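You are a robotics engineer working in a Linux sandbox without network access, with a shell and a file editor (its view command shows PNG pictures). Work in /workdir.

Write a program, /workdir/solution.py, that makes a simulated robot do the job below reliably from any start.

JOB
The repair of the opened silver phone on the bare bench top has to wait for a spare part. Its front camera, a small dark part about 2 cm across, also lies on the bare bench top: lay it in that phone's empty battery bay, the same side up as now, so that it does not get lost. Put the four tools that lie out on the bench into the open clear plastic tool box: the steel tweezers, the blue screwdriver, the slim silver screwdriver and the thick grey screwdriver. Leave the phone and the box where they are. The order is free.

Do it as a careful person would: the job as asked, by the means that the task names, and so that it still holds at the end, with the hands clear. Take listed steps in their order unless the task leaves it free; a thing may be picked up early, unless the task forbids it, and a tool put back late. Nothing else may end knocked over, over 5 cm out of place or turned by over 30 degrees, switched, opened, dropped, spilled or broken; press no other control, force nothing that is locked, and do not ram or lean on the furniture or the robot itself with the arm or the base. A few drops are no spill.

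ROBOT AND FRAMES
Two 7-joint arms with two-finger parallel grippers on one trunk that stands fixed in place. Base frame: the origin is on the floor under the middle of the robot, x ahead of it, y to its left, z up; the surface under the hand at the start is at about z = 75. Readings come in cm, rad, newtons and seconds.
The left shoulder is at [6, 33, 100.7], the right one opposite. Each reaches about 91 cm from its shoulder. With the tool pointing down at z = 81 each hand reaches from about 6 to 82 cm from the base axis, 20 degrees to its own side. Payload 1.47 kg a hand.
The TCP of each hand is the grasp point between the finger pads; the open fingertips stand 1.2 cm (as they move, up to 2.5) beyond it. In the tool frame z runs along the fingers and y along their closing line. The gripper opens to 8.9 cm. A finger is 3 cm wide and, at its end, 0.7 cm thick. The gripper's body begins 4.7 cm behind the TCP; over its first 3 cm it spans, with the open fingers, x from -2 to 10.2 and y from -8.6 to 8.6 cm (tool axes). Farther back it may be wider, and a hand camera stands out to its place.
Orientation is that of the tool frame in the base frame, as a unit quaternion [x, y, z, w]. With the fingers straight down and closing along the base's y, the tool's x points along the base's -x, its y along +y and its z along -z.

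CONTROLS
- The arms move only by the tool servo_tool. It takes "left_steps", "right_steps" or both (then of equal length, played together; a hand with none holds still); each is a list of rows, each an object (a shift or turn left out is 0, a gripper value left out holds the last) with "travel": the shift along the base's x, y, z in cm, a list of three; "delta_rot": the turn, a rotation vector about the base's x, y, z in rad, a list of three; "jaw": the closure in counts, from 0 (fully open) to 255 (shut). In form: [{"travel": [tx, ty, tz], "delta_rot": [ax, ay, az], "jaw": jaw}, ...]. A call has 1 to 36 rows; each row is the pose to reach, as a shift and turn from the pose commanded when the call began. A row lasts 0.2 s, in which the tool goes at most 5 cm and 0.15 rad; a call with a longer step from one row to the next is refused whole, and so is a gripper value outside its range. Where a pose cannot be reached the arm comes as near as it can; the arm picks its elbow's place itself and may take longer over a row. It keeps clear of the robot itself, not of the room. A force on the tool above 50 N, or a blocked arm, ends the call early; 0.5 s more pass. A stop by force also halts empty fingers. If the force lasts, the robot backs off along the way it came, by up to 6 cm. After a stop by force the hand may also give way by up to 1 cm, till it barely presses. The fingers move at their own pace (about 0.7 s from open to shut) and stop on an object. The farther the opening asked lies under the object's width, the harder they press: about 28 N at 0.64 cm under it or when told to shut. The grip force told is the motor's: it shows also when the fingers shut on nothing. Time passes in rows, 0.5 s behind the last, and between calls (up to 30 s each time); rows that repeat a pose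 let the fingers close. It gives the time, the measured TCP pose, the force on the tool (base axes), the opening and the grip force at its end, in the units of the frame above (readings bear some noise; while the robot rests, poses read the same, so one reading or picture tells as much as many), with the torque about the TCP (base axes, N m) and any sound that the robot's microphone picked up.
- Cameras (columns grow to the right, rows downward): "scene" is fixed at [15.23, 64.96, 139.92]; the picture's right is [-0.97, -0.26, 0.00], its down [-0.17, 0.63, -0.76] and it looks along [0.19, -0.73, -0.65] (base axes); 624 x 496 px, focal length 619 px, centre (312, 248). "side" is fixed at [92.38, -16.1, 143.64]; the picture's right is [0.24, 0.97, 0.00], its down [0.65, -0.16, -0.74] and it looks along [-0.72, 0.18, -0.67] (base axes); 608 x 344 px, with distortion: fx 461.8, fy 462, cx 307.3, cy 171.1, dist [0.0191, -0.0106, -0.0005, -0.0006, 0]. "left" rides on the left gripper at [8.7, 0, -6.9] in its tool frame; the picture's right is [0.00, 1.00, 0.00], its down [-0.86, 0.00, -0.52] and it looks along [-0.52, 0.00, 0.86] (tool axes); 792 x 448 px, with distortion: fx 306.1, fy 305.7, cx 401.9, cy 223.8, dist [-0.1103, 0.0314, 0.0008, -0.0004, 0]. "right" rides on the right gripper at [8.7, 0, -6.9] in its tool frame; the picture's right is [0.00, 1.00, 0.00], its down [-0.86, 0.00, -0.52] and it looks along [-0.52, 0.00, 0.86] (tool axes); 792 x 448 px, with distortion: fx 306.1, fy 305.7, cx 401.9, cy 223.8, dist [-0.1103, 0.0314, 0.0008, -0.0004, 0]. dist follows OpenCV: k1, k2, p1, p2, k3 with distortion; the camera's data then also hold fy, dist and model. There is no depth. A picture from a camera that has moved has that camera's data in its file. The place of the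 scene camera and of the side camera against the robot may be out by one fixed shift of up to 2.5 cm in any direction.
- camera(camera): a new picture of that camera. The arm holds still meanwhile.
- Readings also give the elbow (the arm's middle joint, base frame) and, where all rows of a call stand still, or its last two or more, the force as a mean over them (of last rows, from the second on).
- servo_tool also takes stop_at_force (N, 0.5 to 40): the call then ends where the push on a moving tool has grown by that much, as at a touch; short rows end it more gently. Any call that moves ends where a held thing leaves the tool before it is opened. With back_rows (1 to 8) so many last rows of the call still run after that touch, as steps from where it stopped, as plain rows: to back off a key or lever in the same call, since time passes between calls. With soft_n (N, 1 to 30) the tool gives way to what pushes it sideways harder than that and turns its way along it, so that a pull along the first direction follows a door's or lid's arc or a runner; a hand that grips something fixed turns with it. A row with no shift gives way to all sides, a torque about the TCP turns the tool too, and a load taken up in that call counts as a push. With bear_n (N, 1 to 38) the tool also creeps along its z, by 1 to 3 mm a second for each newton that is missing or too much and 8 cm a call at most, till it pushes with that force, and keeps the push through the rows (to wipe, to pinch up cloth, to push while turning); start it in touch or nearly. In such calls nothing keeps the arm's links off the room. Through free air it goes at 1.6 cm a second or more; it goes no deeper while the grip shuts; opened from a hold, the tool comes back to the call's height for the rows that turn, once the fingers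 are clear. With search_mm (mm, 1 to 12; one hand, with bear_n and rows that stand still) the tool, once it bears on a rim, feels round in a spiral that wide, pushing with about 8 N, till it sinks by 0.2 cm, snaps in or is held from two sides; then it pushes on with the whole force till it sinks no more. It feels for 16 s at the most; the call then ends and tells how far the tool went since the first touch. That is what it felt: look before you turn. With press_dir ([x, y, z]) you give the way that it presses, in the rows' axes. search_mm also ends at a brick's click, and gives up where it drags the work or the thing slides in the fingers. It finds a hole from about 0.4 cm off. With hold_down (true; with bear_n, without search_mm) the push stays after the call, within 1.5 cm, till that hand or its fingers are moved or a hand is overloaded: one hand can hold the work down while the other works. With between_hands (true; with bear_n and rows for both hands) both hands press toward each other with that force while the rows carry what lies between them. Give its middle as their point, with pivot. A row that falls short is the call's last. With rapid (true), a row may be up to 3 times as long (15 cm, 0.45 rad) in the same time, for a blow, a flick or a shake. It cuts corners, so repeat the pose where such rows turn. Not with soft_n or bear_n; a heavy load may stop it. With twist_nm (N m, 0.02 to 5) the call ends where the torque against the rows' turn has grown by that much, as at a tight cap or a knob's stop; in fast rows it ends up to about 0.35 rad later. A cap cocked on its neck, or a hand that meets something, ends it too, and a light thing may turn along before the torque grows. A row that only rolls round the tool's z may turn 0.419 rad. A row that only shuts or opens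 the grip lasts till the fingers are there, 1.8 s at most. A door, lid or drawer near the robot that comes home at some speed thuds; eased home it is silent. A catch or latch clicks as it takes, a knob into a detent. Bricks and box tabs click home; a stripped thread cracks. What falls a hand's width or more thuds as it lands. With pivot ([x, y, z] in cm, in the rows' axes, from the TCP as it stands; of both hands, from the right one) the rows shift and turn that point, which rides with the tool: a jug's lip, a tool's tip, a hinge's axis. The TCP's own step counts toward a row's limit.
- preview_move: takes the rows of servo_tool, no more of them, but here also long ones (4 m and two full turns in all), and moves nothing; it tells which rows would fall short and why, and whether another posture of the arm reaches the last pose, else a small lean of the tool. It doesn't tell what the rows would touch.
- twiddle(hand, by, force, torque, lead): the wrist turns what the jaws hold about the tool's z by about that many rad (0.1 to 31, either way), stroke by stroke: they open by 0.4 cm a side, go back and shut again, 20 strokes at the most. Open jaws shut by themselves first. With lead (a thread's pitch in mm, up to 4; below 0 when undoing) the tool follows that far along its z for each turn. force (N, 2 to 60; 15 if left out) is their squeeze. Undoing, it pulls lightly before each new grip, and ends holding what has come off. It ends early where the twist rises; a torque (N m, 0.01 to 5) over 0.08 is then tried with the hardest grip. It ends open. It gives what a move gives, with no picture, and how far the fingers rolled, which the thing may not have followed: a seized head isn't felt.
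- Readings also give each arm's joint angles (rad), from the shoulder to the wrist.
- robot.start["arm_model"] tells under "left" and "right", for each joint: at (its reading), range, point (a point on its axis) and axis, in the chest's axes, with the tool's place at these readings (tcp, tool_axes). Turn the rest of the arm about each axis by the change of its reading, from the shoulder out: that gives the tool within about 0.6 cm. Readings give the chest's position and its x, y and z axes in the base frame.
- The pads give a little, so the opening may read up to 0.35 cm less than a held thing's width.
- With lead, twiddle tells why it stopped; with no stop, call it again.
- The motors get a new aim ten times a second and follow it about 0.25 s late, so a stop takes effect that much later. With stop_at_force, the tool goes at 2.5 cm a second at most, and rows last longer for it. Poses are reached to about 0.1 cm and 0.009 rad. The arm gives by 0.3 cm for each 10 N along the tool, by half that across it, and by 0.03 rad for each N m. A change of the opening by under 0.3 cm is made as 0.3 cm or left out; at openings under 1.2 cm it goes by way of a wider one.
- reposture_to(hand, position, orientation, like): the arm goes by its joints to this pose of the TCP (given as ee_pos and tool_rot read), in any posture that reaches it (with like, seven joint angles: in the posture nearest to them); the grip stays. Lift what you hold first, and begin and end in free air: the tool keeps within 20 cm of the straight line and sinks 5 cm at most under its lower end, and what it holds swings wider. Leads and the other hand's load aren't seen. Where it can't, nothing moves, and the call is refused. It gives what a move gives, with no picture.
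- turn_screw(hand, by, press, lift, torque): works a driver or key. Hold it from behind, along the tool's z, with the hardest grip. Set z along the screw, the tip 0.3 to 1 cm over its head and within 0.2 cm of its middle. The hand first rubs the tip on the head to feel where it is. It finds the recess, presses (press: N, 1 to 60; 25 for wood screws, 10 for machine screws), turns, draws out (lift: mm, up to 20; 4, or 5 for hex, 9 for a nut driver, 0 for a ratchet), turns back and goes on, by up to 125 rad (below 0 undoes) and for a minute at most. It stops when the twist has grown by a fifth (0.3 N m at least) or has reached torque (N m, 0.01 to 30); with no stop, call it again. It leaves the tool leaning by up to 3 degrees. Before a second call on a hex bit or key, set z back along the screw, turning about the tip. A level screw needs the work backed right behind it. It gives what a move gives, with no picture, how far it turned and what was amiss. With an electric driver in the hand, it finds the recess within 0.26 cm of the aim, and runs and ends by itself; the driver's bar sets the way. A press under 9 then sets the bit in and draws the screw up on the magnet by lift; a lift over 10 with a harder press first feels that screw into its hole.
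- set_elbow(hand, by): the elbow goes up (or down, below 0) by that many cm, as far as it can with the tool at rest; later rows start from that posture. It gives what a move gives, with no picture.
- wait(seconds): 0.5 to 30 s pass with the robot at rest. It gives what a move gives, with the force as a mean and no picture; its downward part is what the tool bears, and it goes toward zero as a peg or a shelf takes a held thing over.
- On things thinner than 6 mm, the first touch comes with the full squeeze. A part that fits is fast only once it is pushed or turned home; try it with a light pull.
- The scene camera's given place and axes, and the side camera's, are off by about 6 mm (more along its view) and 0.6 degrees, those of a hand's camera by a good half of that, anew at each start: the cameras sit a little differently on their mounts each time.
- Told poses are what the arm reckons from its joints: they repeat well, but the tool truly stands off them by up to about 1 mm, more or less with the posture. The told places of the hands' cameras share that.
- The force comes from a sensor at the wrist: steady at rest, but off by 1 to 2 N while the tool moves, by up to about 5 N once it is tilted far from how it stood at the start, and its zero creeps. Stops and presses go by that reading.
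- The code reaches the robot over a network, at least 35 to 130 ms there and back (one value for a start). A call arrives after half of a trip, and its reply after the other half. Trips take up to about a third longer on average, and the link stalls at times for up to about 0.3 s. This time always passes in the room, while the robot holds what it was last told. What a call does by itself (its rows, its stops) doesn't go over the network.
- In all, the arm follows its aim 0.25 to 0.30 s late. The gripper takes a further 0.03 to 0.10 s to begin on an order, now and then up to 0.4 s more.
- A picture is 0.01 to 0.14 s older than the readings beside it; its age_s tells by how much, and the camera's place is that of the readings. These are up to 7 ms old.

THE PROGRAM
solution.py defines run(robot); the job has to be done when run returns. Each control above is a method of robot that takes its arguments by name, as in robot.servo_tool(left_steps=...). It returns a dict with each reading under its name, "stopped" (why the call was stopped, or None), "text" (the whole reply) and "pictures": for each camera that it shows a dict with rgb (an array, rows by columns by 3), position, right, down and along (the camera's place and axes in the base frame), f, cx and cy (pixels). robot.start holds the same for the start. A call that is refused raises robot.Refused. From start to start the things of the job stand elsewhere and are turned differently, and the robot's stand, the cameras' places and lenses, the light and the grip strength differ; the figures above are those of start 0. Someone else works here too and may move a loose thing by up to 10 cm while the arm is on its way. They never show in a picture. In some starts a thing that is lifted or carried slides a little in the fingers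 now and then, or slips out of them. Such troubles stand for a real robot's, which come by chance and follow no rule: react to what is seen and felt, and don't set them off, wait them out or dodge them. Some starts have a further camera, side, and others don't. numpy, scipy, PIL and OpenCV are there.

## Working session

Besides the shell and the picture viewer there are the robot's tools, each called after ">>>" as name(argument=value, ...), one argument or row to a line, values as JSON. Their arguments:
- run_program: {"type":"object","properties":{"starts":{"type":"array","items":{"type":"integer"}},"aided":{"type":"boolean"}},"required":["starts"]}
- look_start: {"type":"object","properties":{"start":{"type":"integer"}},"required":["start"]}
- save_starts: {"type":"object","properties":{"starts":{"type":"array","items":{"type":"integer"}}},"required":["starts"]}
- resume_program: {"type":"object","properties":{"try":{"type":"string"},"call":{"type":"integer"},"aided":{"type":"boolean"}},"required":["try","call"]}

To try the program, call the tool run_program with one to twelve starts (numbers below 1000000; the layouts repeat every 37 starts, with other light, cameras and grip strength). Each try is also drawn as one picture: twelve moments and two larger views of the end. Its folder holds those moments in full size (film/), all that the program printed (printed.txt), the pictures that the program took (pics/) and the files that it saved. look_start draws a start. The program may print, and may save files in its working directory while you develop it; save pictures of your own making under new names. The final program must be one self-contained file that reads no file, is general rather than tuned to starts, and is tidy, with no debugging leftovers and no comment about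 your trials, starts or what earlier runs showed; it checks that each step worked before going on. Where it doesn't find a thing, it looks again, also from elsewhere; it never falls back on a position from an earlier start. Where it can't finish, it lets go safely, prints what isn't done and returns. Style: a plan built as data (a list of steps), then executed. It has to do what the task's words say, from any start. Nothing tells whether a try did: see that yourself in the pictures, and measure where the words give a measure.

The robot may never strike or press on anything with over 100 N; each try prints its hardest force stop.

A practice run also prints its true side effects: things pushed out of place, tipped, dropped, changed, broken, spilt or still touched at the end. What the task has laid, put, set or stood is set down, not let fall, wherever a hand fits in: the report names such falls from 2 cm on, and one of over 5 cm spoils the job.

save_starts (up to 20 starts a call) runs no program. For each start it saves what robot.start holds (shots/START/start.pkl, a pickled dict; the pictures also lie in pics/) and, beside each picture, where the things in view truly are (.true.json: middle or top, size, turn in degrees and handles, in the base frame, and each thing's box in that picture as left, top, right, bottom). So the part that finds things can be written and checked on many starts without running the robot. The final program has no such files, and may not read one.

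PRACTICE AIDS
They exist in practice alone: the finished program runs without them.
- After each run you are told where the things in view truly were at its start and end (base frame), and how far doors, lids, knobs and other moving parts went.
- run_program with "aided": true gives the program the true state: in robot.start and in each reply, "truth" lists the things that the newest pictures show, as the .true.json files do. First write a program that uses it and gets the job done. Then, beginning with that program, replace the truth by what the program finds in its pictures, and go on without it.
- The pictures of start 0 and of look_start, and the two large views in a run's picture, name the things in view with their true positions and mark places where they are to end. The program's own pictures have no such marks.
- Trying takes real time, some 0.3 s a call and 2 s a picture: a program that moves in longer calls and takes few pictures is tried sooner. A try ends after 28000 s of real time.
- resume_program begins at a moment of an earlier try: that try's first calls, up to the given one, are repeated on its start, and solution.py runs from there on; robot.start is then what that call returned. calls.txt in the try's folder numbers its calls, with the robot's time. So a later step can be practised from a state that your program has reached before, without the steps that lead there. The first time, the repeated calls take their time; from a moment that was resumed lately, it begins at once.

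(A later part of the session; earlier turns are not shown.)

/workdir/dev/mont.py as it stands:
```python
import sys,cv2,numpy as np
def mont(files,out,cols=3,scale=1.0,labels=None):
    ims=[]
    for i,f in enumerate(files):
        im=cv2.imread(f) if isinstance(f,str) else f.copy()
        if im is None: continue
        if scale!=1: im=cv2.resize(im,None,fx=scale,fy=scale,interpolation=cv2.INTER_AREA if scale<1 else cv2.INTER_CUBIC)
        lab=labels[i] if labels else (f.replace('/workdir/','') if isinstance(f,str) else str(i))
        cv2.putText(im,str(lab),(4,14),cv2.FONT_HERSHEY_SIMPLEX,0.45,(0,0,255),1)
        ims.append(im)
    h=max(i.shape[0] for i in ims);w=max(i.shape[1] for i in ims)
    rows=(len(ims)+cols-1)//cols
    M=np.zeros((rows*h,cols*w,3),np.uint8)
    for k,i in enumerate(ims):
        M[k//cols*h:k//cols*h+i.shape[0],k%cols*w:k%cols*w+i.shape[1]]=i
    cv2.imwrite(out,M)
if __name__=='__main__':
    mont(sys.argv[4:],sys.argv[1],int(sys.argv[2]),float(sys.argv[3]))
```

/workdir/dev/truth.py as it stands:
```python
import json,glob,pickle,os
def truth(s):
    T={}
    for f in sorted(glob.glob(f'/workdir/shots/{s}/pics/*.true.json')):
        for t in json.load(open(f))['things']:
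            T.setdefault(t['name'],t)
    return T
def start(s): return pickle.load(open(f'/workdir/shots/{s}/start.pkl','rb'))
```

View /tmp/a.png

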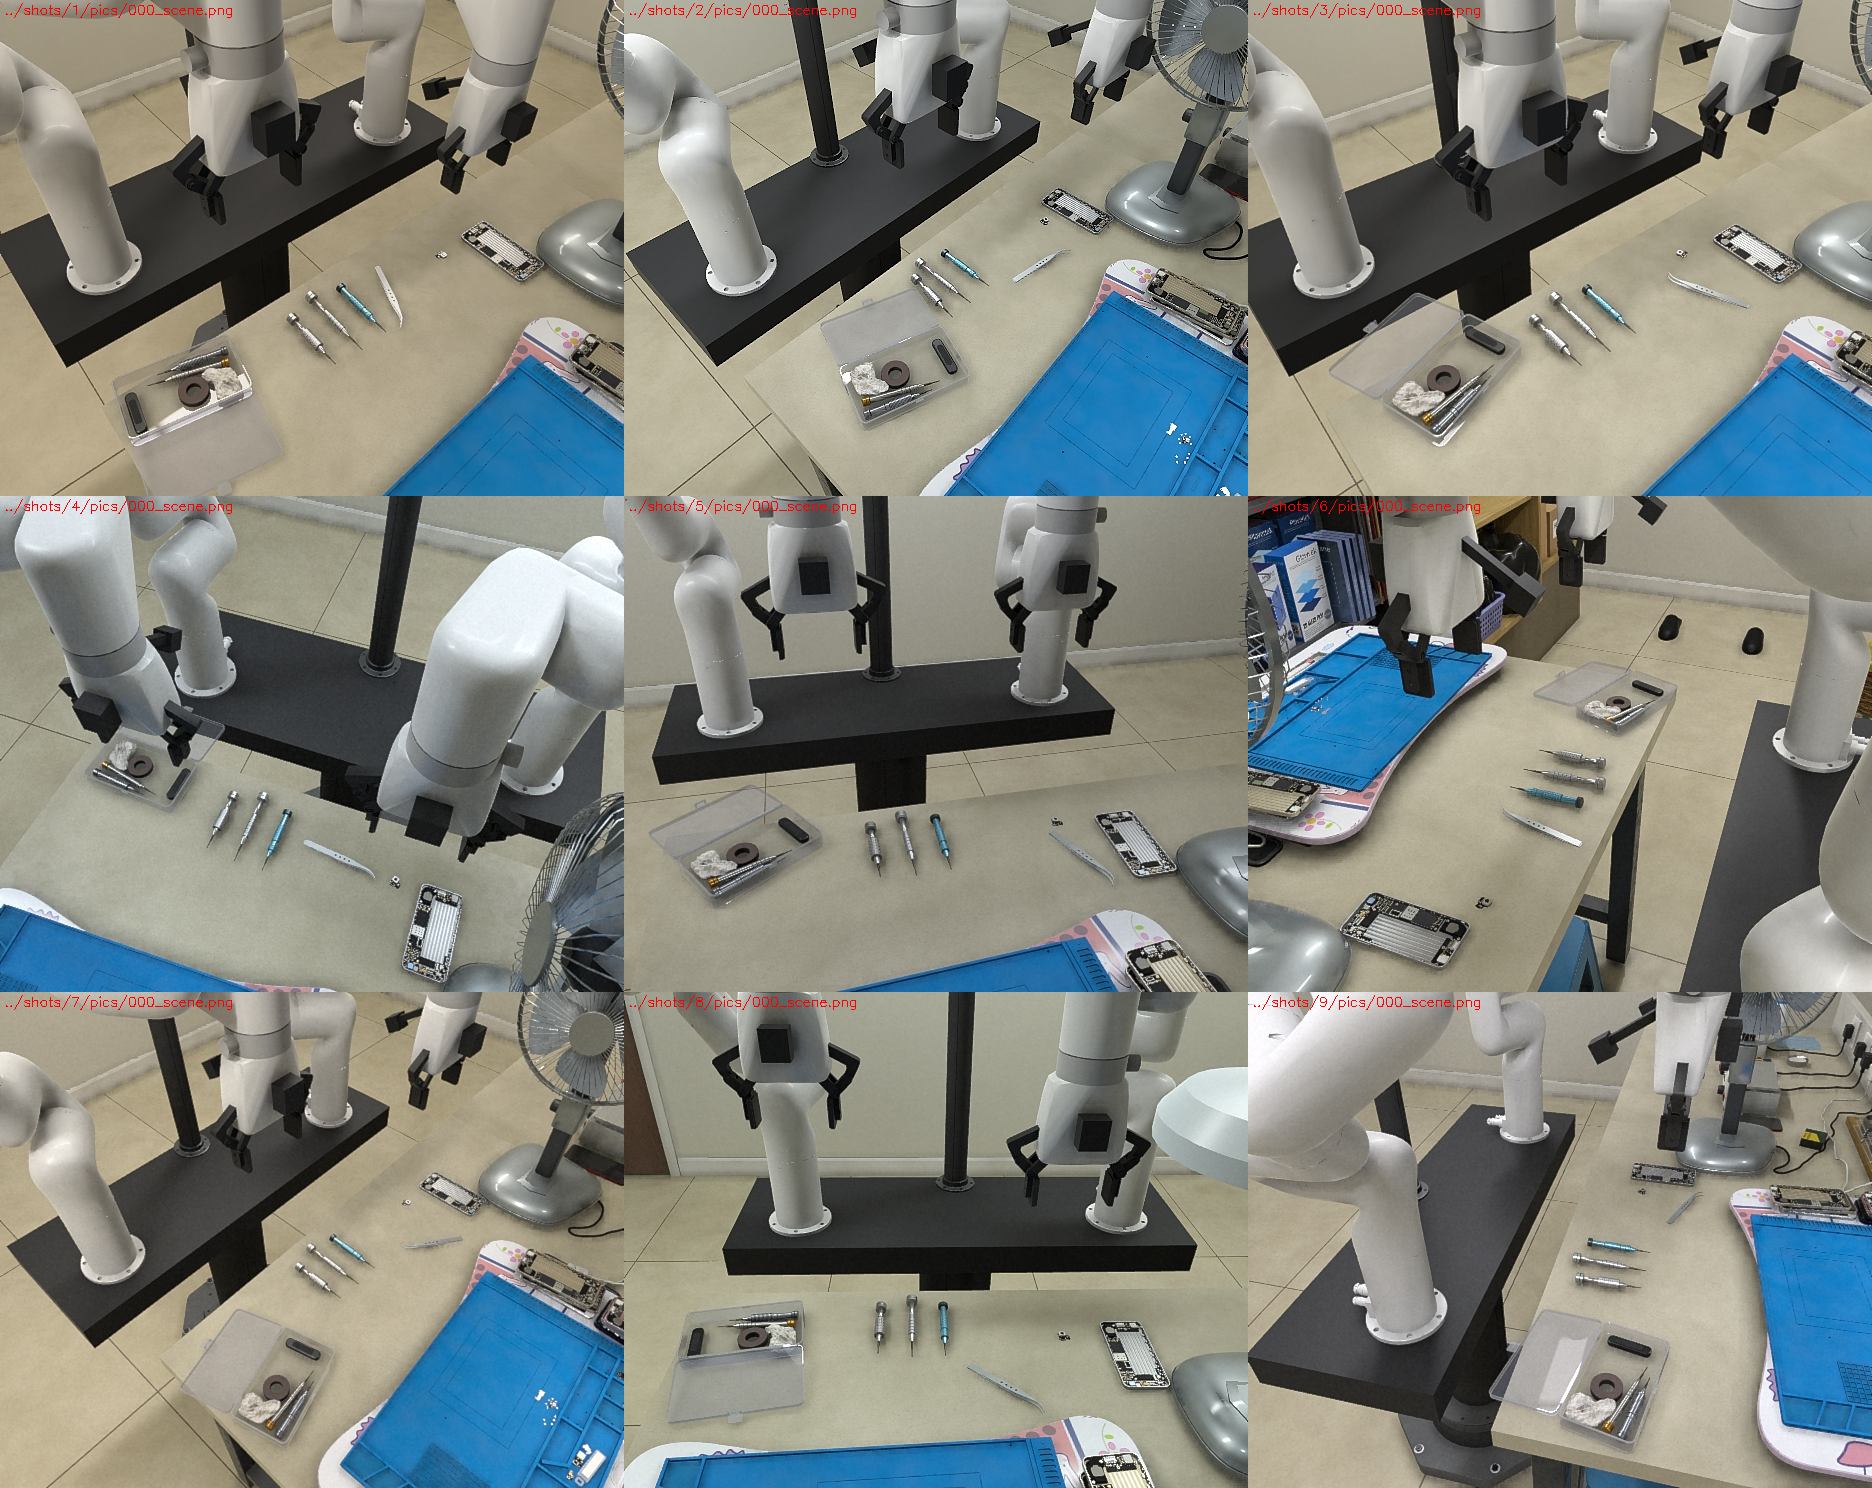

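View /tmp/b.png

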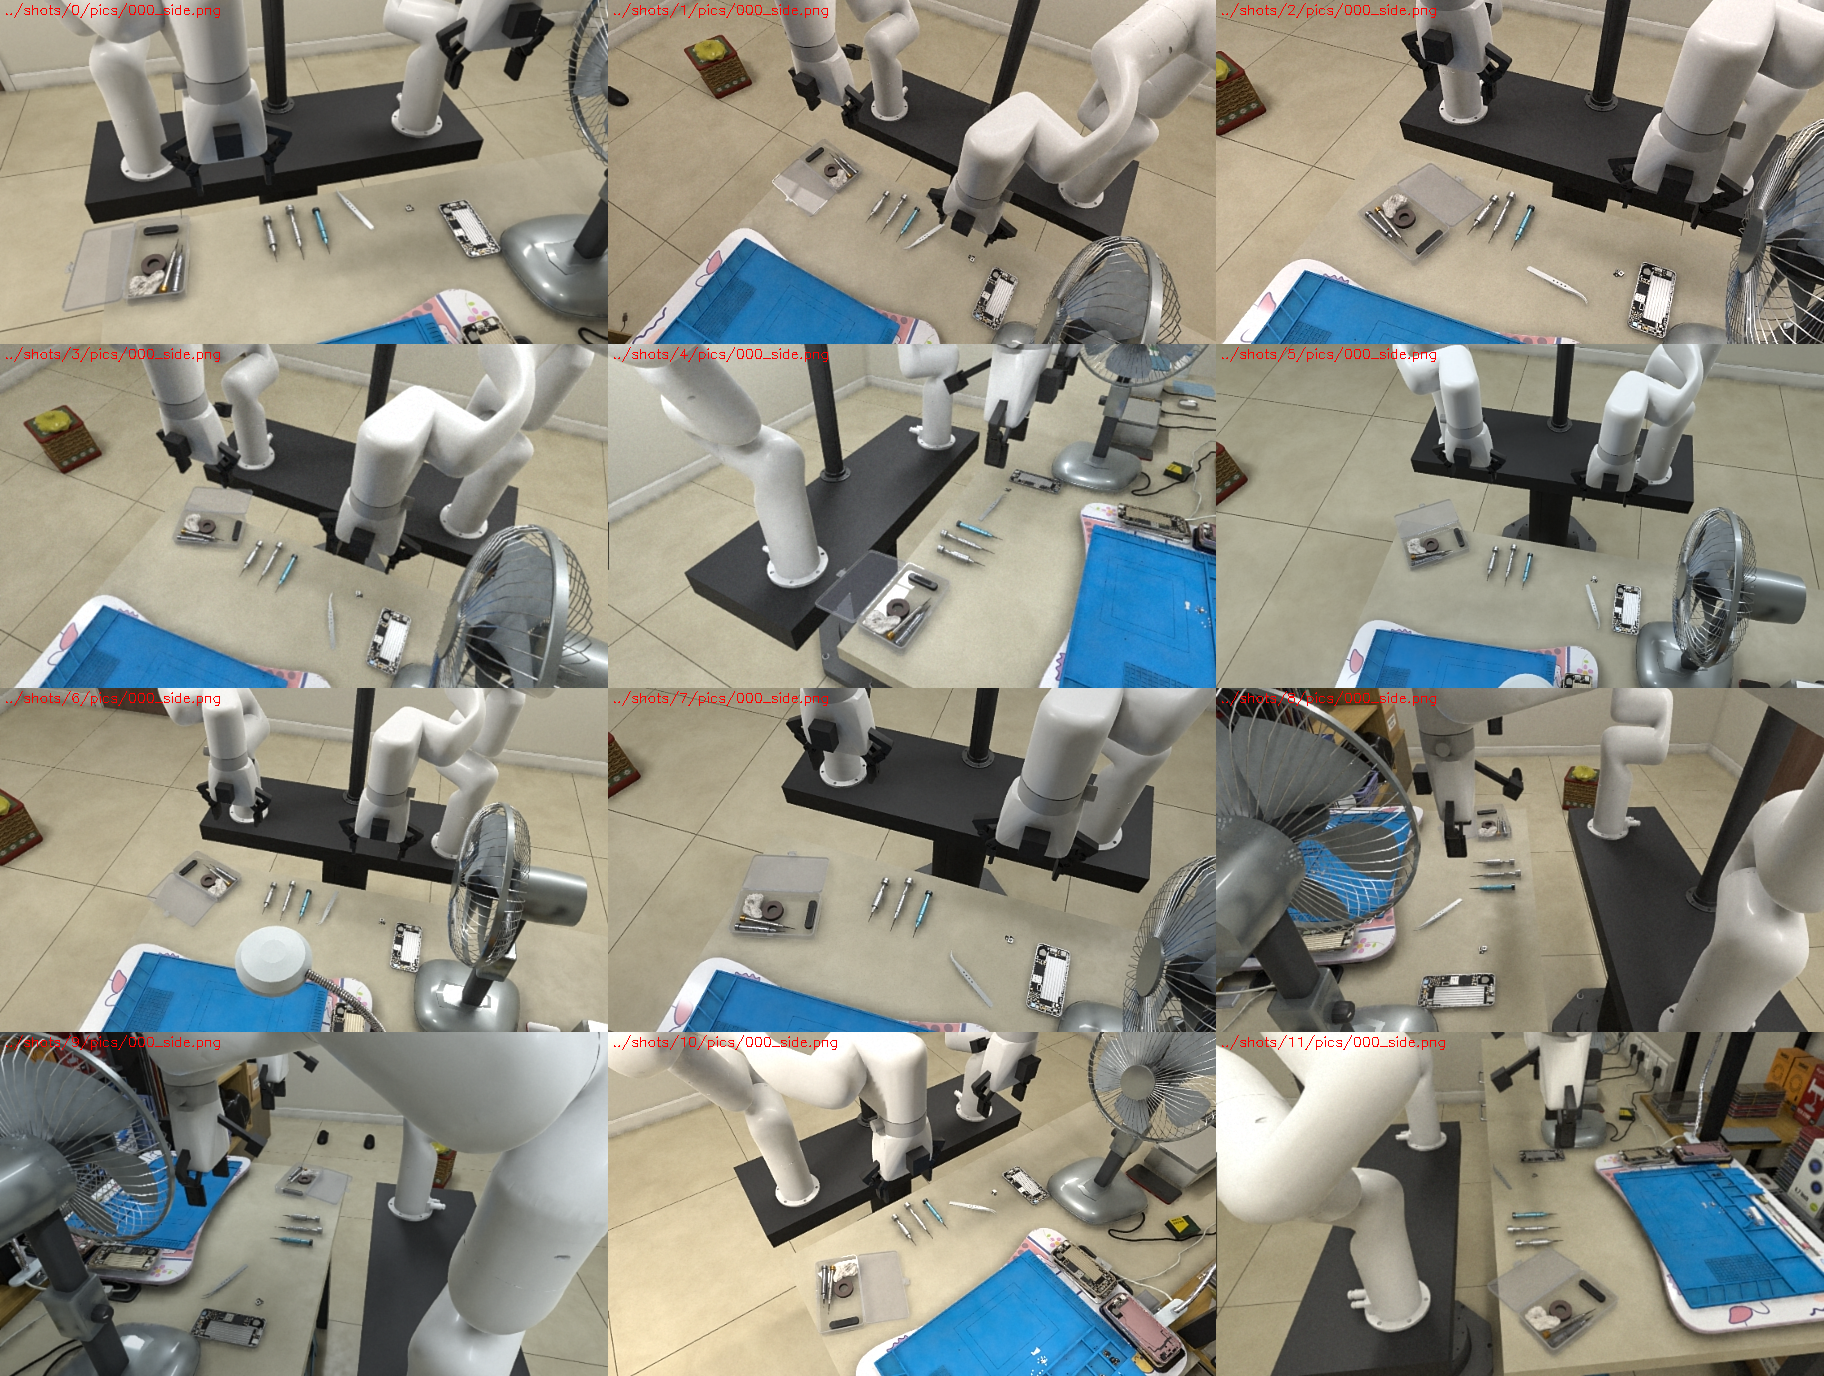

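```bash
cd /workdir/dev && python3 mont.py /tmp/a.png 2 1 ../shots/{1,5,14}/pics/000_{right,left}.png; python3 -c "
from truth import *
import numpy as np
seen={}
for s in range(27):
    T=truth(s); d=start(s)
    b=np.array(T['silver housing battery bay']['top'])-[41.6,28.9,75.1]
    def r(n):
        t=T.get(n)
        if not t: return None
        return (np.array(t.get('centre',t.get('top')))-b)[:2].round(1).tolist(),t['yaw']
    print(s,b.round(1),'box',r('clear tool box'),'tw',r('curved tweezers'),'cam',r('front camera'),r('three-point screwdriver'),r('five-point screwdriver'),r('cross screwdriver'))
    for n,t in T.items():
        if n not in seen: seen[n]=(s,b,t)
for n,v in seen.items(): print(n,v)
for s in range(27):
    d=start(s)
    print(s,[(c,p['rgb'].shape[:2],p['f'],p.get('dist',[0])[0]) for c,p in d['pictures'].items()], (d['pictures']['left']['position']-d['left_ee_pos']).round(1), d['pictures']['left']['along'])
"
```

```text
0 [0. 0. 0.] box ([35.8, -30.6], 174.0) tw ([31.5, 7.9], -160.0) cam ([34.2, 19.1], -177.0) ([36.8, -10.0], -90.0) ([36.2, -5.0], -90.0) ([36.8, 0.0], -91.0)
1 [ 5. -5.  0.] box ([31.2, -29.6], -101.0) tw ([36.9, 5.5], -24.0) cam ([36.0, 19.0], -90.0) ([36.8, -10.0], -90.0) ([36.2, -5.0], -90.0) ([36.8, 0.0], -91.0)
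2 [ 0. -5.  0.] box ([44.3, -22.9], 71.0) tw ([45.6, 10.7], 80.0) cam ([39.1, 21.0], -26.0) ([37.2, -9.0], -97.0) ([36.2, -5.0], -90.0) ([36.8, 0.0], -91.0)
3 [ 5. -5.  0.] box ([32.4, -24.3], 108.0) tw ([42.5, 14.9], -155.0) cam ([34.2, 18.5], 107.0) ([36.8, -10.0], -90.0) ([36.2, -5.0], -90.0) ([36.8, 0.0], -91.0)
4 [ 0. -5.  0.] box ([32.4, -27.2], 87.0) tw ([35.8, 11.1], 83.0) cam ([36.4, 20.7], 70.0) ([36.8, -10.0], -90.0) ([36.2, -5.0], -90.0) ([36.8, 0.0], -91.0)
5 [15.  0.  0.] box ([33.4, -27.0], 123.0) tw ([43.1, 19.1], 22.0) cam ([34.9, 18.8], 72.0) ([36.8, -10.0], -90.0) ([36.2, -5.0], -90.0) ([36.8, 0.0], -91.0)
6 [ 5. -5.  0.] box ([32.6, -29.1], -110.0) tw ([34.6, 6.2], -9.0) cam ([35.6, 21.1], 79.0) ([36.8, -10.0], -90.0) ([36.2, -5.0], -90.0) ([36.8, 0.0], -91.0)
7 [5. 0. 0.] box ([46.0, -29.0], 105.0) tw ([46.6, 13.3], -125.0) cam ([36.0, 19.0], -90.0) ([36.8, -10.0], -90.0) ([36.2, -5.0], -90.0) ([36.8, 0.0], -91.0)
8 [ 5. -5.  0.] box ([37.3, -30.4], -81.0) tw ([48.2, 8.0], 49.0) cam ([37.8, 18.6], 89.0) ([36.8, -10.0], -90.0) ([36.2, -5.0], -90.0) ([36.8, 0.0], -91.0)
9 [  0. -10.   0.] box ([40.5, -29.7], 79.0) tw ([47.4, 16.2], 67.0) cam ([38.3, 20.4], -42.0) ([36.8, -10.0], -90.0) ([36.2, -5.0], -90.0) ([36.8, 0.0], -91.0)
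10 [ 0. -5.  0.] box ([42.6, -32.2], -22.0) tw ([39.9, 10.0], 42.0) cam ([39.1, 18.7], 7.0) ([36.8, -10.0], -90.0) ([36.2, -5.0], -90.0) ([36.8, 0.0], -91.0)
11 [  0. -10.   0.] box ([39.2, -29.2], 34.0) tw ([29.0, 18.5], 111.0) cam ([38.5, 18.2], 113.0) ([36.8, -10.0], -90.0) ([36.2, -5.0], -90.0) ([36.8, 0.0], -91.0)
12 [ 5. -5.  0.] box ([44.1, -21.0], 90.0) tw ([35.8, 5.7], -177.0) cam ([36.0, 19.0], -90.0) ([36.8, -10.0], -90.0) ([36.2, -5.0], -90.0) ([36.8, 0.0], -91.0)
13 [0. 0. 0.] box ([40.7, -30.3], 69.0) tw ([43.3, 10.0], -82.0) cam ([36.0, 19.0], -90.0) ([36.8, -10.0], -90.0) ([36.2, -5.0], -90.0) ([36.8, 0.0], -91.0)
14 [  0. -10.   0.] box ([34.4, -33.4], 94.0) tw ([47.3, 5.2], 78.0) cam ([39.4, 19.4], 95.0) ([36.8, -10.0], -90.0) ([36.2, -5.0], -90.0) ([36.8, 0.0], -91.0)
15 [  0. -10.   0.] box ([35.5, -29.0], -148.0) tw ([48.3, -0.6], 49.0) cam ([37.8, 19.7], -13.0) ([36.8, -10.0], -90.0) ([36.2, -5.0], -90.0) ([36.8, 0.0], -91.0)
16 [0. 0. 0.] box ([38.0, -30.9], -33.0) tw ([31.1, 6.3], 152.0) cam ([35.9, 17.5], -35.0) ([36.8, -10.0], -90.0) ([36.2, -5.0], -90.0) ([36.8, 0.0], -91.0)
17 [15.  0.  0.] box ([34.4, -25.3], -71.0) tw ([29.6, 10.8], -86.0) cam ([36.0, 19.0], -90.0) ([36.8, -10.0], -90.0) ([36.2, -5.0], -90.0) ([36.8, 0.0], -91.0)
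18 [  0. -10.   0.] box ([42.1, -28.2], 26.0) tw ([42.4, 9.0], 175.0) cam ([37.7, 18.6], 154.0) ([36.8, -10.0], -90.0) ([36.2, -5.0], -90.0) ([36.8, 0.0], -91.0)
19 [ 0. -5.  0.] box ([40.4, -32.7], 41.0) tw ([39.7, 10.7], 149.0) cam ([37.4, 17.4], -4.0) ([36.8, -10.0], -90.0) ([36.2, -5.0], -90.0) ([36.8, 0.0], -91.0)
20 [ 0. -5.  0.] box ([39.9, -23.4], 156.0) tw ([43.8, 8.0], 44.0) cam ([34.8, 20.7], 7.0) ([36.8, -10.0], -90.0) ([36.2, -5.0], -90.0) ([36.8, 0.0], -91.0)
21 [  0. -10.   0.] box ([41.5, -29.6], 8.0) tw ([32.7, 14.7], -6.0) cam ([37.7, 19.2], -96.0) ([36.8, -10.0], -90.0) ([36.2, -5.0], -90.0) ([36.8, 0.0], -91.0)
22 [0. 0. 0.] box ([34.3, -30.6], 52.0) tw ([43.9, 8.9], 46.0) cam ([35.0, 19.3], 166.0) ([36.8, -10.0], -90.0) ([36.2, -5.0], -90.0) ([36.8, 0.0], -91.0)
23 [0. 0. 0.] box ([38.2, -29.9], 163.0) tw ([48.4, -7.6], -71.0) cam ([38.5, 18.9], -1.0) ([36.8, -10.0], -90.0) ([36.2, -5.0], -90.0) ([36.8, 0.0], -91.0)
24 [  0. -10.   0.] box ([41.6, -27.7], 154.0) tw ([45.4, 4.9], -6.0) cam ([34.7, 20.5], 67.0) ([36.8, -10.0], -90.0) ([36.2, -5.0], -90.0) ([36.8, 0.0], -91.0)
25 [ 5. -5.  0.] box ([32.5, -25.9], -63.0) tw ([47.1, 18.6], -14.0) cam ([36.7, 20.5], 31.0) ([36.8, -10.0], -90.0) ([36.2, -5.0], -90.0) ([36.8, 0.0], -91.0)
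26 [ 0. -5.  0.] box ([32.3, -24.0], 1.0) tw ([45.1, 19.5], 3.0) cam ([34.2, 18.3], 154.0) ([37.2, -9.9], -91.0) ([36.2, -5.0], -90.0) ([36.8, 0.0], -91.0)
front camera (0, array([0., 0., 0.]), {'name': 'front camera', 'centre': [34.2, 19.1, 75.2], 'size': [1.8, 1.7, 0.4], 'yaw': -177.0, 'tilt': 0, 'foot_top_z': [75.0, 75.4], 'box': [366, 60, 380, 77]})
silver housing battery bay (0, array([0., 0., 0.]), {'name': 'silver housing battery bay', 'top': [41.6, 28.9, 75.1], 'size': [3.8, 9.0], 'yaw': -90.0})
curved tweezers (0, array([0., 0., 0.]), {'name': 'curved tweezers', 'centre': [31.5, 7.9, 75.1], 'size': [13.3, 1.6, 0.1], 'yaw': -160.0, 'tilt': 0, 'foot_top_z': [75.0, 75.1], 'handles': [[31.7, 7.6, 75.2]], 'box': [248, -9, 309, 103]})
clear tool box (0, array([0., 0., 0.]), {'name': 'clear tool box', 'top': [35.8, -30.6, 75.2], 'size': [16.8, 9.3], 'yaw': 174.0})
five-point screwdriver (0, array([0., 0., 0.]), {'name': 'five-point screwdriver', 'centre': [36.2, -5.0, 75.6], 'size': [1.1, 1.1, 11.7], 'yaw': -90.0, 'tilt': 87, 'foot_top_z': [74.8, 76.4], 'handles': [[34.9, -5.0, 75.7]], 'box': [163, 39, 207, 138]})
cross screwdriver (0, array([0., 0., 0.]), {'name': 'cross screwdriver', 'centre': [36.8, 0.0, 75.7], 'size': [1.3, 1.2, 10.6], 'yaw': -91.0, 'tilt': 89, 'foot_top_z': [74.9, 76.4], 'handles': [[35.8, 0.0, 75.7]], 'box': [206, 48, 239, 137]})
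three-point screwdriver (0, array([0., 0., 0.]), {'name': 'three-point screwdriver', 'centre': [36.8, -10.0, 75.8], 'size': [1.7, 1.6, 9.8], 'yaw': -90.0, 'tilt': 90, 'foot_top_z': [75.0, 76.7], 'handles': [[35.6, -10.0, 75.8]], 'box': [131, 56, 170, 137]})
fan rotor (0, array([0., 0., 0.]), {'name': 'fan rotor', 'centre': [54.7, 35.9, 115.6], 'moves': 'turns', 'axis': [0.0, -1.0, 0.0], 'pivot': [54.7, 42.3, 115.7], 'now': -0.2, 'shut_open': [0.0, 360.0], 'box': [543, 367, 799, 456]})
tilting fan head (0, array([0., 0., 0.]), {'name': 'tilting fan head', 'centre': [54.7, 38.9, 115.7], 'handles': [[54.5, 35.8, 129.1]], 'moves': 'turns', 'axis': [-1.0, 0.0, -0.01], 'pivot': [54.7, 42.4, 111.7], 'now': -0.0, 'shut_open': [0.0, 30.0], 'box': [523, 330, 815, 458]})
flat screwdriver swivel (0, array([0., 0., 0.]), {'name': 'flat screwdriver swivel', 'centre': [43.6, -28.2, 75.9], 'moves': 'turns', 'axis': [0.99, -0.16, 0.0], 'pivot': [44.0, -28.3, 75.9], 'now': 0.0, 'shut_open': [0.0, 360.0], 'box': [44, 148, 61, 157]})
flat screwdriver (0, array([0., 0., 0.]), {'name': 'flat screwdriver', 'centre': [38.3, -27.3, 75.9], 'size': [1.5, 1.4, 9.8], 'yaw': 81.0, 'tilt': 90, 'foot_top_z': [75.1, 76.6], 'handles': [[39.3, -27.5, 75.9]], 'box': [11, 73, 57, 150]})
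fan dial (0, array([0., 0., 0.]), {'name': 'fan dial', 'centre': [51.6, 43.1, 95.1], 'handles': [[51.3, 43.1, 95.1]], 'moves': 'turns', 'axis': [1.0, 0.0, 0.01], 'pivot': [52.5, 43.1, 95.1], 'now': 0.0, 'shut_open': [0.0, 120.0], 'box': [596, 273, 629, 303]})
three-point screwdriver swivel (0, array([0., 0., 0.]), {'name': 'three-point screwdriver swivel', 'centre': [31.3, -10.0, 75.9], 'moves': 'turns', 'axis': [-1.0, 0.0, 0.01], 'pivot': [30.6, -10.0, 75.9], 'now': -0.0, 'shut_open': [0.0, 360.0], 'box': [123, 45, 146, 58]})
brass-capped screwdriver swivel (0, array([0., 0., 0.]), {'name': 'brass-capped screwdriver swivel', 'centre': [42.8, -30.1, 75.8], 'moves': 'turns', 'axis': [0.97, -0.25, 0.02], 'pivot': [43.3, -30.2, 75.8], 'now': -0.2, 'shut_open': [0.0, 360.0], 'box': [27, 143, 45, 152]})
brass-capped screwdriver (0, array([0., 0., 0.]), {'name': 'brass-capped screwdriver', 'centre': [36.9, -28.6, 75.7], 'size': [1.0, 1.0, 11.0], 'yaw': 76.0, 'tilt': 89, 'foot_top_z': [75.1, 76.3], 'handles': [[38.1, -28.9, 75.7]], 'box': [-5, 56, 40, 144]})
tool box (0, array([0., 0., 0.]), {'name': 'tool box', 'centre': [35.8, -30.5, 76.2], 'size': [17.6, 10.4, 2.4], 'yaw': 174.0, 'tilt': 0, 'foot_top_z': [75.0, 77.4], 'box': [-9, 15, 74, 165]})
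tweezer arm (1, array([ 5., -5.,  0.]), {'name': 'tweezer arm', 'centre': [41.1, 1.1, 75.5], 'moves': 'turns', 'axis': [-0.4, -0.92, 0.0], 'pivot': [36.3, 3.2, 75.1], 'now': 3.2, 'shut_open': [0.0, 3.0], 'box': [273, 43, 325, 171]})
speaker module (1, array([ 5., -5.,  0.]), {'name': 'speaker module', 'centre': [42.0, 21.0, 75.3], 'size': [2.2, 2.9, 0.4], 'yaw': -90.0, 'tilt': 0, 'foot_top_z': [75.1, 75.6], 'box': [495, 98, 523, 130]})
logic board (1, array([ 5., -5.,  0.]), {'name': 'logic board', 'centre': [47.9, 22.1, 75.3], 'size': [4.5, 8.7, 0.4], 'yaw': -90.0, 'tilt': 0, 'foot_top_z': [75.1, 75.5], 'box': [482, 130, 524, 209]})
opened phone (1, array([ 5., -5.,  0.]), {'name': 'opened phone', 'centre': [47.0, 23.0, 75.3], 'size': [6.7, 13.8, 0.7], 'yaw': -90.0, 'tilt': 0, 'foot_top_z': [75.0, 75.7], 'box': [478, 94, 567, 222]})
rear camera (1, array([ 5., -5.,  0.]), {'name': 'rear camera', 'centre': [53.1, 20.9, 75.3], 'size': [0.9, 0.9, 0.4], 'yaw': -90.0, 'tilt': 0, 'foot_top_z': [75.1, 75.6], 'box': [487, 209, 496, 219]})
cross screwdriver swivel (1, array([ 5., -5.,  0.]), {'name': 'cross screwdriver swivel', 'centre': [36.1, -4.9, 75.8], 'moves': 'turns', 'axis': [-1.0, 0.01, 0.03], 'pivot': [35.7, -4.9, 75.8], 'now': 0.1, 'shut_open': [0.0, 360.0], 'box': [215, 44, 237, 55]})
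table fan (2, array([ 0., -5.,  0.]), {'name': 'table fan', 'centre': [55.1, 37.4, 93.5], 'size': [23.5, 23.2, 36.6], 'yaw': -90.0, 'tilt': 1, 'foot_top_z': [75.0, 112.0], 'box': [455, 146, 753, 458]})
rubber press block (4, array([ 0., -5.,  0.]), {'name': 'rubber press block', 'centre': [32.2, -25.1, 75.6], 'size': [1.7, 6.6, 0.9], 'yaw': 88.0, 'tilt': 0, 'foot_top_z': [75.2, 76.1], 'box': [4, -7, 66, 66]})
five-point screwdriver swivel (5, array([15.,  0.,  0.]), {'name': 'five-point screwdriver swivel', 'centre': [44.7, -5.0, 75.9], 'moves': 'turns', 'axis': [-1.0, 0.0, 0.05], 'pivot': [44.0, -5.0, 76.0], 'now': 0.1, 'shut_open': [0.0, 360.0], 'box': [207, 143, 227, 159]})
ring magnet (5, array([15.,  0.,  0.]), {'name': 'ring magnet', 'centre': [48.2, -28.6, 75.7], 'size': [4.4, 4.2, 1.0], 'yaw': 122.0, 'tilt': 0, 'foot_top_z': [75.2, 76.2], 'box': [36, 163, 81, 198]})
cotton wad (6, array([ 5., -5.,  0.]), {'name': 'cotton wad', 'centre': [41.3, -29.6, 75.9], 'corners': [[44.1, -28.6, 75.7], [40.0, -27.4, 76.0], [37.9, -30.8, 76.0], [43.3, -31.6, 76.1]], 'top_z': 76.8, 'box': [5, 74, 73, 135]})
tool box lid (10, array([ 0., -5.,  0.]), {'name': 'tool box lid', 'centre': [46.4, -27.7, 76.2], 'handles': [[48.6, -22.3, 75.8]], 'moves': 'turns', 'axis': [-0.93, 0.37, 0.0], 'pivot': [44.5, -32.4, 77.4], 'now': 188.0, 'shut_open': [0.0, 188.0], 'box': [102, 113, 198, 239]})
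0 [('scene', (496, 624), 618.8, 0), ('right', (448, 792), 306.1, np.float64(-0.1103)), ('left', (448, 792), 306.1, np.float64(-0.1103)), ('side', (344, 608), 461.8, np.float64(0.0191))] [-8.6 -0.1  6.9] [ 0.5166  0.002  -0.8562]
1 [('scene', (496, 624), 576.1, 0), ('right', (448, 792), 306.1, np.float64(-0.1103)), ('left', (448, 792), 306.1, np.float64(-0.1103)), ('side', (344, 608), 339.6, np.float64(0.0191))] [-8.6  0.1  6.9] [ 5.163e-01  4.000e-04 -8.564e-01]
2 [('scene', (496, 624), 516.0, 0), ('right', (448, 792), 306.1, np.float64(-0.1103)), ('left', (448, 792), 306.1, np.float64(-0.1103)), ('side', (344, 608), 453.4, np.float64(0.0191))] [-8.6 -0.1  6.9] [ 0.5187 -0.0011 -0.855 ]
3 [('scene', (496, 624), 594.2, 0), ('right', (448, 792), 306.1, np.float64(-0.1103)), ('left', (448, 792), 306.1, np.float64(-0.1103)), ('side', (344, 608), 363.3, np.float64(0.0191))] [-8.6 -0.   6.9] [ 5.163e-01 -4.000e-04 -8.564e-01]
4 [('scene', (496, 624), 546.9, 0), ('right', (448, 792), 306.1, np.float64(-0.1103)), ('left', (448, 792), 306.1, np.float64(-0.1103)), ('side', (344, 608), 384.3, np.float64(0.0191))] [-8.6 -0.   6.9] [ 0.5172 -0.0009 -0.8559]
5 [('scene', (496, 624), 591.5, 0), ('right', (448, 792), 306.1, np.float64(-0.1103)), ('left', (448, 792), 306.1, np.float64(-0.1103)), ('side', (344, 608), 461.8, np.float64(0.0191))] [-8.6 -0.1  6.9] [ 0.5185  0.002  -0.8551]
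6 [('scene', (496, 624), 637.6, 0), ('right', (448, 792), 306.1, np.float64(-0.1103)), ('left', (448, 792), 306.1, np.float64(-0.1103)), ('side', (344, 608), 461.8, np.float64(0.0191))] [-8.7  0.1  6.9] [ 5.165e-01  3.000e-04 -8.563e-01]
7 [('scene', (496, 624), 494.0, 0), ('right', (448, 792), 306.1, np.float64(-0.1103)), ('left', (448, 792), 306.1, np.float64(-0.1103)), ('side', (344, 608), 461.8, np.float64(0.0191))] [-8.6  0.1  6.9] [ 0.5175  0.0012 -0.8557]
8 [('scene', (496, 624), 572.4, 0), ('right', (448, 792), 306.1, np.float64(-0.1103)), ('left', (448, 792), 306.1, np.float64(-0.1103)), ('side', (344, 608), 363.1, np.float64(0.0191))] [-8.7 -0.1  6.9] [ 5.167e-01  3.000e-04 -8.562e-01]
9 [('scene', (496, 624), 532.8, 0), ('right', (448, 792), 306.1, np.float64(-0.1103)), ('left', (448, 792), 306.1, np.float64(-0.1103)), ('side', (344, 608), 367.0, np.float64(0.0191))] [-8.8  0.   6.9] [ 5.179e-01  6.000e-04 -8.554e-01]
10 [('scene', (496, 624), 579.6, 0), ('right', (448, 792), 306.1, np.float64(-0.1103)), ('left', (448, 792), 306.1, np.float64(-0.1103)), ('side', (344, 608), 359.9, np.float64(0.0191))] [-8.6  0.1  6.9] [ 5.168e-01 -3.000e-04 -8.561e-01]
11 [('scene', (496, 624), 557.5, 0), ('right', (448, 792), 306.1, np.float64(-0.1103)), ('left', (448, 792), 306.1, np.float64(-0.1103)), ('side', (344, 608), 396.0, np.float64(0.0191))] [-8.6 -0.1  6.9] [ 0.5172 -0.0014 -0.8559]
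12 [('scene', (496, 624), 623.9, 0), ('right', (448, 792), 306.1, np.float64(-0.1103)), ('left', (448, 792), 306.1, np.float64(-0.1103)), ('side', (344, 608), 461.8, np.float64(0.0191))] [-8.6 -0.   6.9] [ 0.5186  0.0037 -0.8551]
13 [('scene', (496, 624), 612.5, 0), ('right', (448, 792), 306.1, np.float64(-0.1103)), ('left', (448, 792), 306.1, np.float64(-0.1103)), ('side', (344, 608), 356.5, np.float64(0.0191))] [-8.7 -0.1  6.9] [ 0.5178 -0.0014 -0.8555]
14 [('scene', (496, 624), 581.7, 0), ('right', (448, 792), 306.1, np.float64(-0.1103)), ('left', (448, 792), 306.1, np.float64(-0.1103)), ('side', (344, 608), 461.8, np.float64(0.0191))] [-8.6  0.1  6.9] [ 5.157e-01 -2.000e-04 -8.568e-01]
15 [('scene', (496, 624), 615.1, 0), ('right', (448, 792), 306.1, np.float64(-0.1103)), ('left', (448, 792), 306.1, np.float64(-0.1103)), ('side', (344, 608), 355.9, np.float64(0.0191))] [-8.7 -0.1  6.9] [ 0.5175 -0.0019 -0.8557]
16 [('scene', (496, 624), 566.0, 0), ('right', (448, 792), 306.1, np.float64(-0.1103)), ('left', (448, 792), 306.1, np.float64(-0.1103)), ('side', (344, 608), 383.1, np.float64(0.0191))] [-8.7  0.1  6.9] [ 5.177e-01  8.000e-04 -8.555e-01]
17 [('scene', (496, 624), 607.4, 0), ('right', (448, 792), 306.1, np.float64(-0.1103)), ('left', (448, 792), 306.1, np.float64(-0.1103)), ('side', (344, 608), 461.8, np.float64(0.0191))] [-8.6 -0.1  6.8] [ 5.186e-01 -8.000e-04 -8.550e-01]
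18 [('scene', (496, 624), 566.5, 0), ('right', (448, 792), 306.1, np.float64(-0.1103)), ('left', (448, 792), 306.1, np.float64(-0.1103)), ('side', (344, 608), 386.0, np.float64(0.0191))] [-8.6  0.1  6.9] [ 5.163e-01 -1.000e-04 -8.565e-01]
19 [('scene', (496, 624), 579.0, 0), ('right', (448, 792), 306.1, np.float64(-0.1103)), ('left', (448, 792), 306.1, np.float64(-0.1103)), ('side', (344, 608), 461.8, np.float64(0.0191))] [-8.6  0.1  6.9] [ 0.5184 -0.0009 -0.8552]
20 [('scene', (496, 624), 584.1, 0), ('right', (448, 792), 306.1, np.float64(-0.1103)), ('left', (448, 792), 306.1, np.float64(-0.1103)), ('side', (344, 608), 386.6, np.float64(0.0191))] [-8.6  0.   6.9] [ 0.5178  0.0014 -0.8555]
21 [('scene', (496, 624), 621.6, 0), ('right', (448, 792), 306.1, np.float64(-0.1103)), ('left', (448, 792), 306.1, np.float64(-0.1103)), ('side', (344, 608), 461.8, np.float64(0.0191))] [-8.7  0.1  6.9] [ 5.175e-01 -1.000e-04 -8.557e-01]
22 [('scene', (496, 624), 587.6, 0), ('right', (448, 792), 306.1, np.float64(-0.1103)), ('left', (448, 792), 306.1, np.float64(-0.1103)), ('side', (344, 608), 340.2, np.float64(0.0191))] [-8.6  0.1  6.9] [ 5.183e-01  4.000e-04 -8.552e-01]
23 [('scene', (496, 624), 633.8, 0), ('right', (448, 792), 306.1, np.float64(-0.1103)), ('left', (448, 792), 306.1, np.float64(-0.1103)), ('side', (344, 608), 363.8, np.float64(0.0191))] [-8.7  0.   6.9] [ 0.5176  0.001  -0.8557]
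24 [('scene', (496, 624), 600.6, 0), ('right', (448, 792), 306.1, np.float64(-0.1103)), ('left', (448, 792), 306.1, np.float64(-0.1103)), ('side', (344, 608), 461.8, np.float64(0.0191))] [-8.7  0.1  6.9] [ 5.188e-01 -4.000e-04 -8.549e-01]
25 [('scene', (496, 624), 607.2, 0), ('right', (448, 792), 306.1, np.float64(-0.1103)), ('left', (448, 792), 306.1, np.float64(-0.1103)), ('side', (344, 608), 461.8, np.float64(0.0191))] [-8.8  0.   6.9] [ 0.5164  0.0009 -0.8564]
26 [('scene', (496, 624), 654.0, 0), ('right', (448, 792), 306.1, np.float64(-0.1103)), ('left', (448, 792), 306.1, np.float64(-0.1103)), ('side', (344, 608), 371.1, np.float64(0.0191))] [-8.5 -0.   6.9] [ 0.5156 -0.0028 -0.8568]
```

View /tmp/a.png

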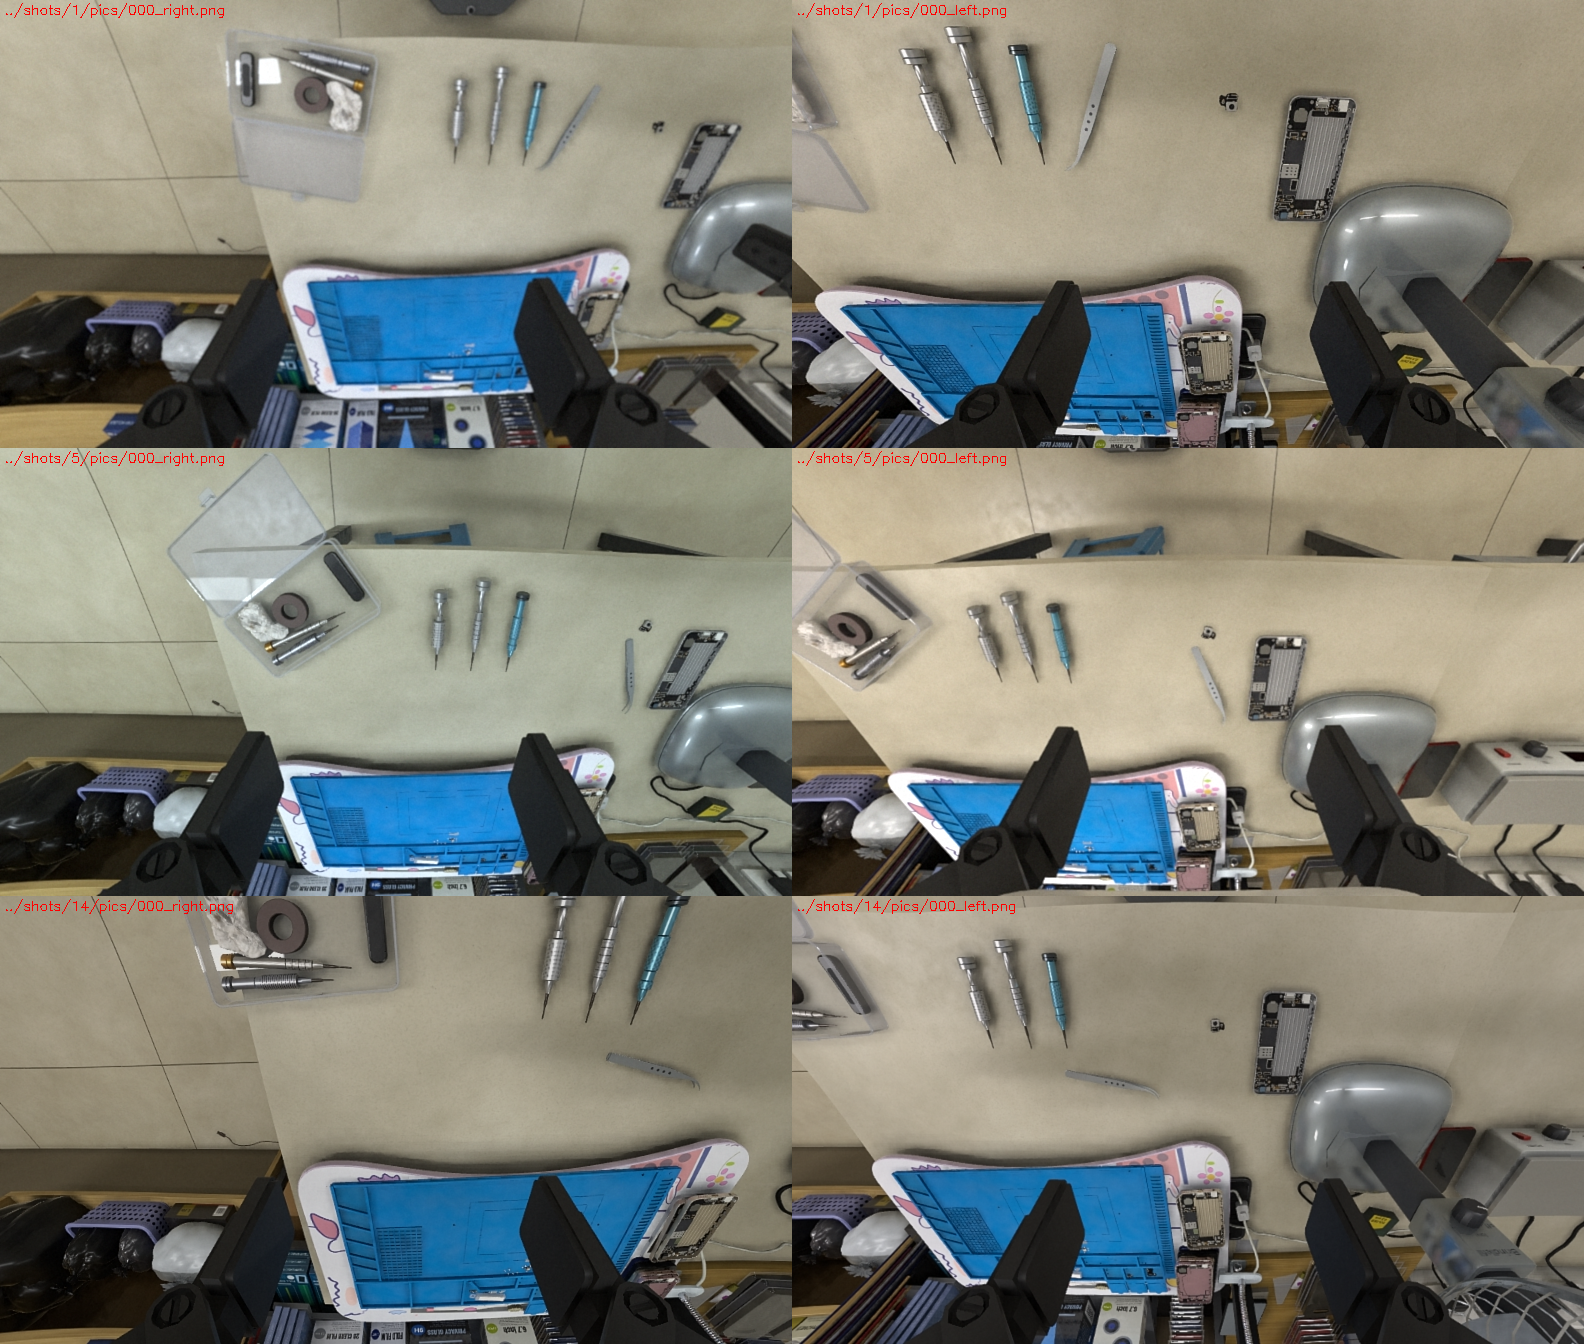

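```bash
cd /workdir && cat > dev/explib.py <<'E'
import numpy as np, pickle, cv2
from scipy.spatial.transform import Rotation as Rot
R0=Rot.from_quat([0,1,0,0])
def down(yaw,lean=0.0):
    return Rot.from_euler('z',yaw)*Rot.from_euler('y',lean)*R0
class Ex:
    def __init__(s,robot):
        s.r=robot; s.st=robot.start; s.T={}; s.upd(robot.start); s.log=[]
        s.yaw={'left':0.,'right':0.}; s.lean={'left':0.,'right':0.}
    def upd(s,rep):
        if 'left_ee_pos' in rep: s.st=rep
        tr=rep.get('truth')
        if tr:
            if isinstance(tr,dict): tr=tr.get('things',[])
            for t in tr: s.T[t['name']]=t
    def pos(s,h): return np.array(s.st[h+'_ee_pos'])
    def rot(s,h): return Rot.from_quat(s.st[h+'_tool_rot'])
    def move(s,h,p=None,yaw=None,lean=None,jaw=None,step=3.0,hold=0,**kw):
        p0=s.pos(h); r0=s.rot(h)
        p=p0 if p is None else np.array(p,float)
        y0,l0=s.yaw[h],s.lean[h]
        yaw=y0 if yaw is None else yaw; lean=l0 if lean is None else lean
        n=int(max(1,np.ceil(np.linalg.norm(p-p0)/step),np.ceil(np.hypot(yaw-y0,lean-l0)/0.12)))
        rows=[]
        for i in range(1,n+1):
            a=i/n
            row={'travel':((p-p0)*a).tolist(),'delta_rot':(down(y0+(yaw-y0)*a,l0+(lean-l0)*a)*r0.inv()).as_rotvec().tolist()}
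            if jaw is not None: row['jaw']=jaw
            rows.append(row)
        rows+= [rows[-1]]*hold
        rep=s.r.servo_tool(**{h+'_steps':rows},**kw); s.upd(rep)
        s.yaw[h]=yaw; s.lean[h]=lean
        print('move',h,p.round(2),round(yaw,2),'->',rep[h+'_ee_pos'],'rerr',(s.rot(h)*down(yaw,lean).inv()).as_rotvec().round(3),'w',rep[h+'_width'],'F',rep[h+'_wrist_force'],'j',rep[h+'_joint angles'],'t',rep['clock'],rep['stopped'],list(rep.get('pictures',{})))
        return rep
    def pic(s,c,tag=''):
        rep=s.r.camera(camera=c); s.upd(rep)
        s.log.append(dict(tag=tag,cam=c,pic=rep['pictures'][c],st={k:v for k,v in s.st.items() if k not in('pictures','truth','arm_model')},T=dict(s.T)))
        return rep
    def save(s): pickle.dump(s.log,open('log.pkl','wb'))
E
cat dev/explib.py > solution.py; cat >> solution.py <<'E'
def run(robot):
    import os
    print(os.getcwd(), os.listdir('.'), os.path.exists('/workdir/dev'))
    e=Ex(robot); print(type(robot.start.get('truth')), list(e.T))
    rep=e.move('left',[32,22,95],yaw=0.3); print(rep['text'], list(rep))
    rep=e.pic('left','survey'); print(rep['text'], list(rep))
    c=np.array(e.T['front camera']['centre'])
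    for yaw in (0.1,np.pi/2,np.pi):
        d=np.array([np.cos(yaw),np.sin(yaw),0])
        e.move('left',c+d*3+[0,0,4],yaw=yaw); e.pic('left','cam')
    e.move('left',c+[0,0,6],yaw=np.pi/2,jaw=180)
    e.move('left',c+[0,8,4],yaw=np.pi/2,jaw=180); e.pic('left','cam')
    b=np.array(e.T['silver housing battery bay']['top'])
    e.move('left',b+[-2,0,5],yaw=np.pi/2); e.pic('left','bay'); e.pic('side'); e.pic('scene')
    e.move('left',[30,25,85],yaw=np.pi/2)
    e.move('left',[26,36,98],yaw=np.pi/2)
    bx=np.array(e.T['tool box']['centre'])
    e.move('right',[38,-15,100],yaw=-np.pi/2); e.pic('right','survey')
    e.move('right',[38,-15,100],yaw=-np.pi/2,lean=0.54); e.pic('right','survey')
    e.move('right',[bx[0],bx[1]-4,84],yaw=-np.pi/2,lean=0.54); e.pic('right','box')
    e.move('right',[bx[0],bx[1],84],yaw=-np.pi/2,lean=0); e.pic('right','box')
    e.move('right',[bx[0],bx[1],84],yaw=-np.pi,lean=0); e.pic('right','box')
    e.move('right',[36,-9,82],yaw=-np.pi/2,lean=0.54); e.pic('right','drivers')
    t=np.array(e.T['curved tweezers']['centre'])
    e.move('right',[t[0]+1,t[1]-4,81],yaw=-np.pi/2,lean=0.54); e.pic('right','tw')
    e.move('right',[t[0]+1,t[1],81],yaw=-np.pi/2,lean=0); e.pic('right','tw')
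    e.move('right',[47,-18,81],yaw=-np.pi/2)
    for jaw in (0,100,150,180,210,255):
        e.move('right',[47,-18,78.2],jaw=jaw,hold=5)
        rep=e.move('right',[47,-18,75.7],step=0.1,stop_at_force=3); 
        print(rep['text'])
        rep=robot.wait(seconds=0.5); e.upd(rep); print('  wait',rep['right_ee_pos'],rep['right_wrist_force'])
        if jaw in(0,255): e.pic('right','touch'); e.pic('side')
        e.move('right',[47,-18,78.2])
    e.save()
E
```

```text
(no output)
```

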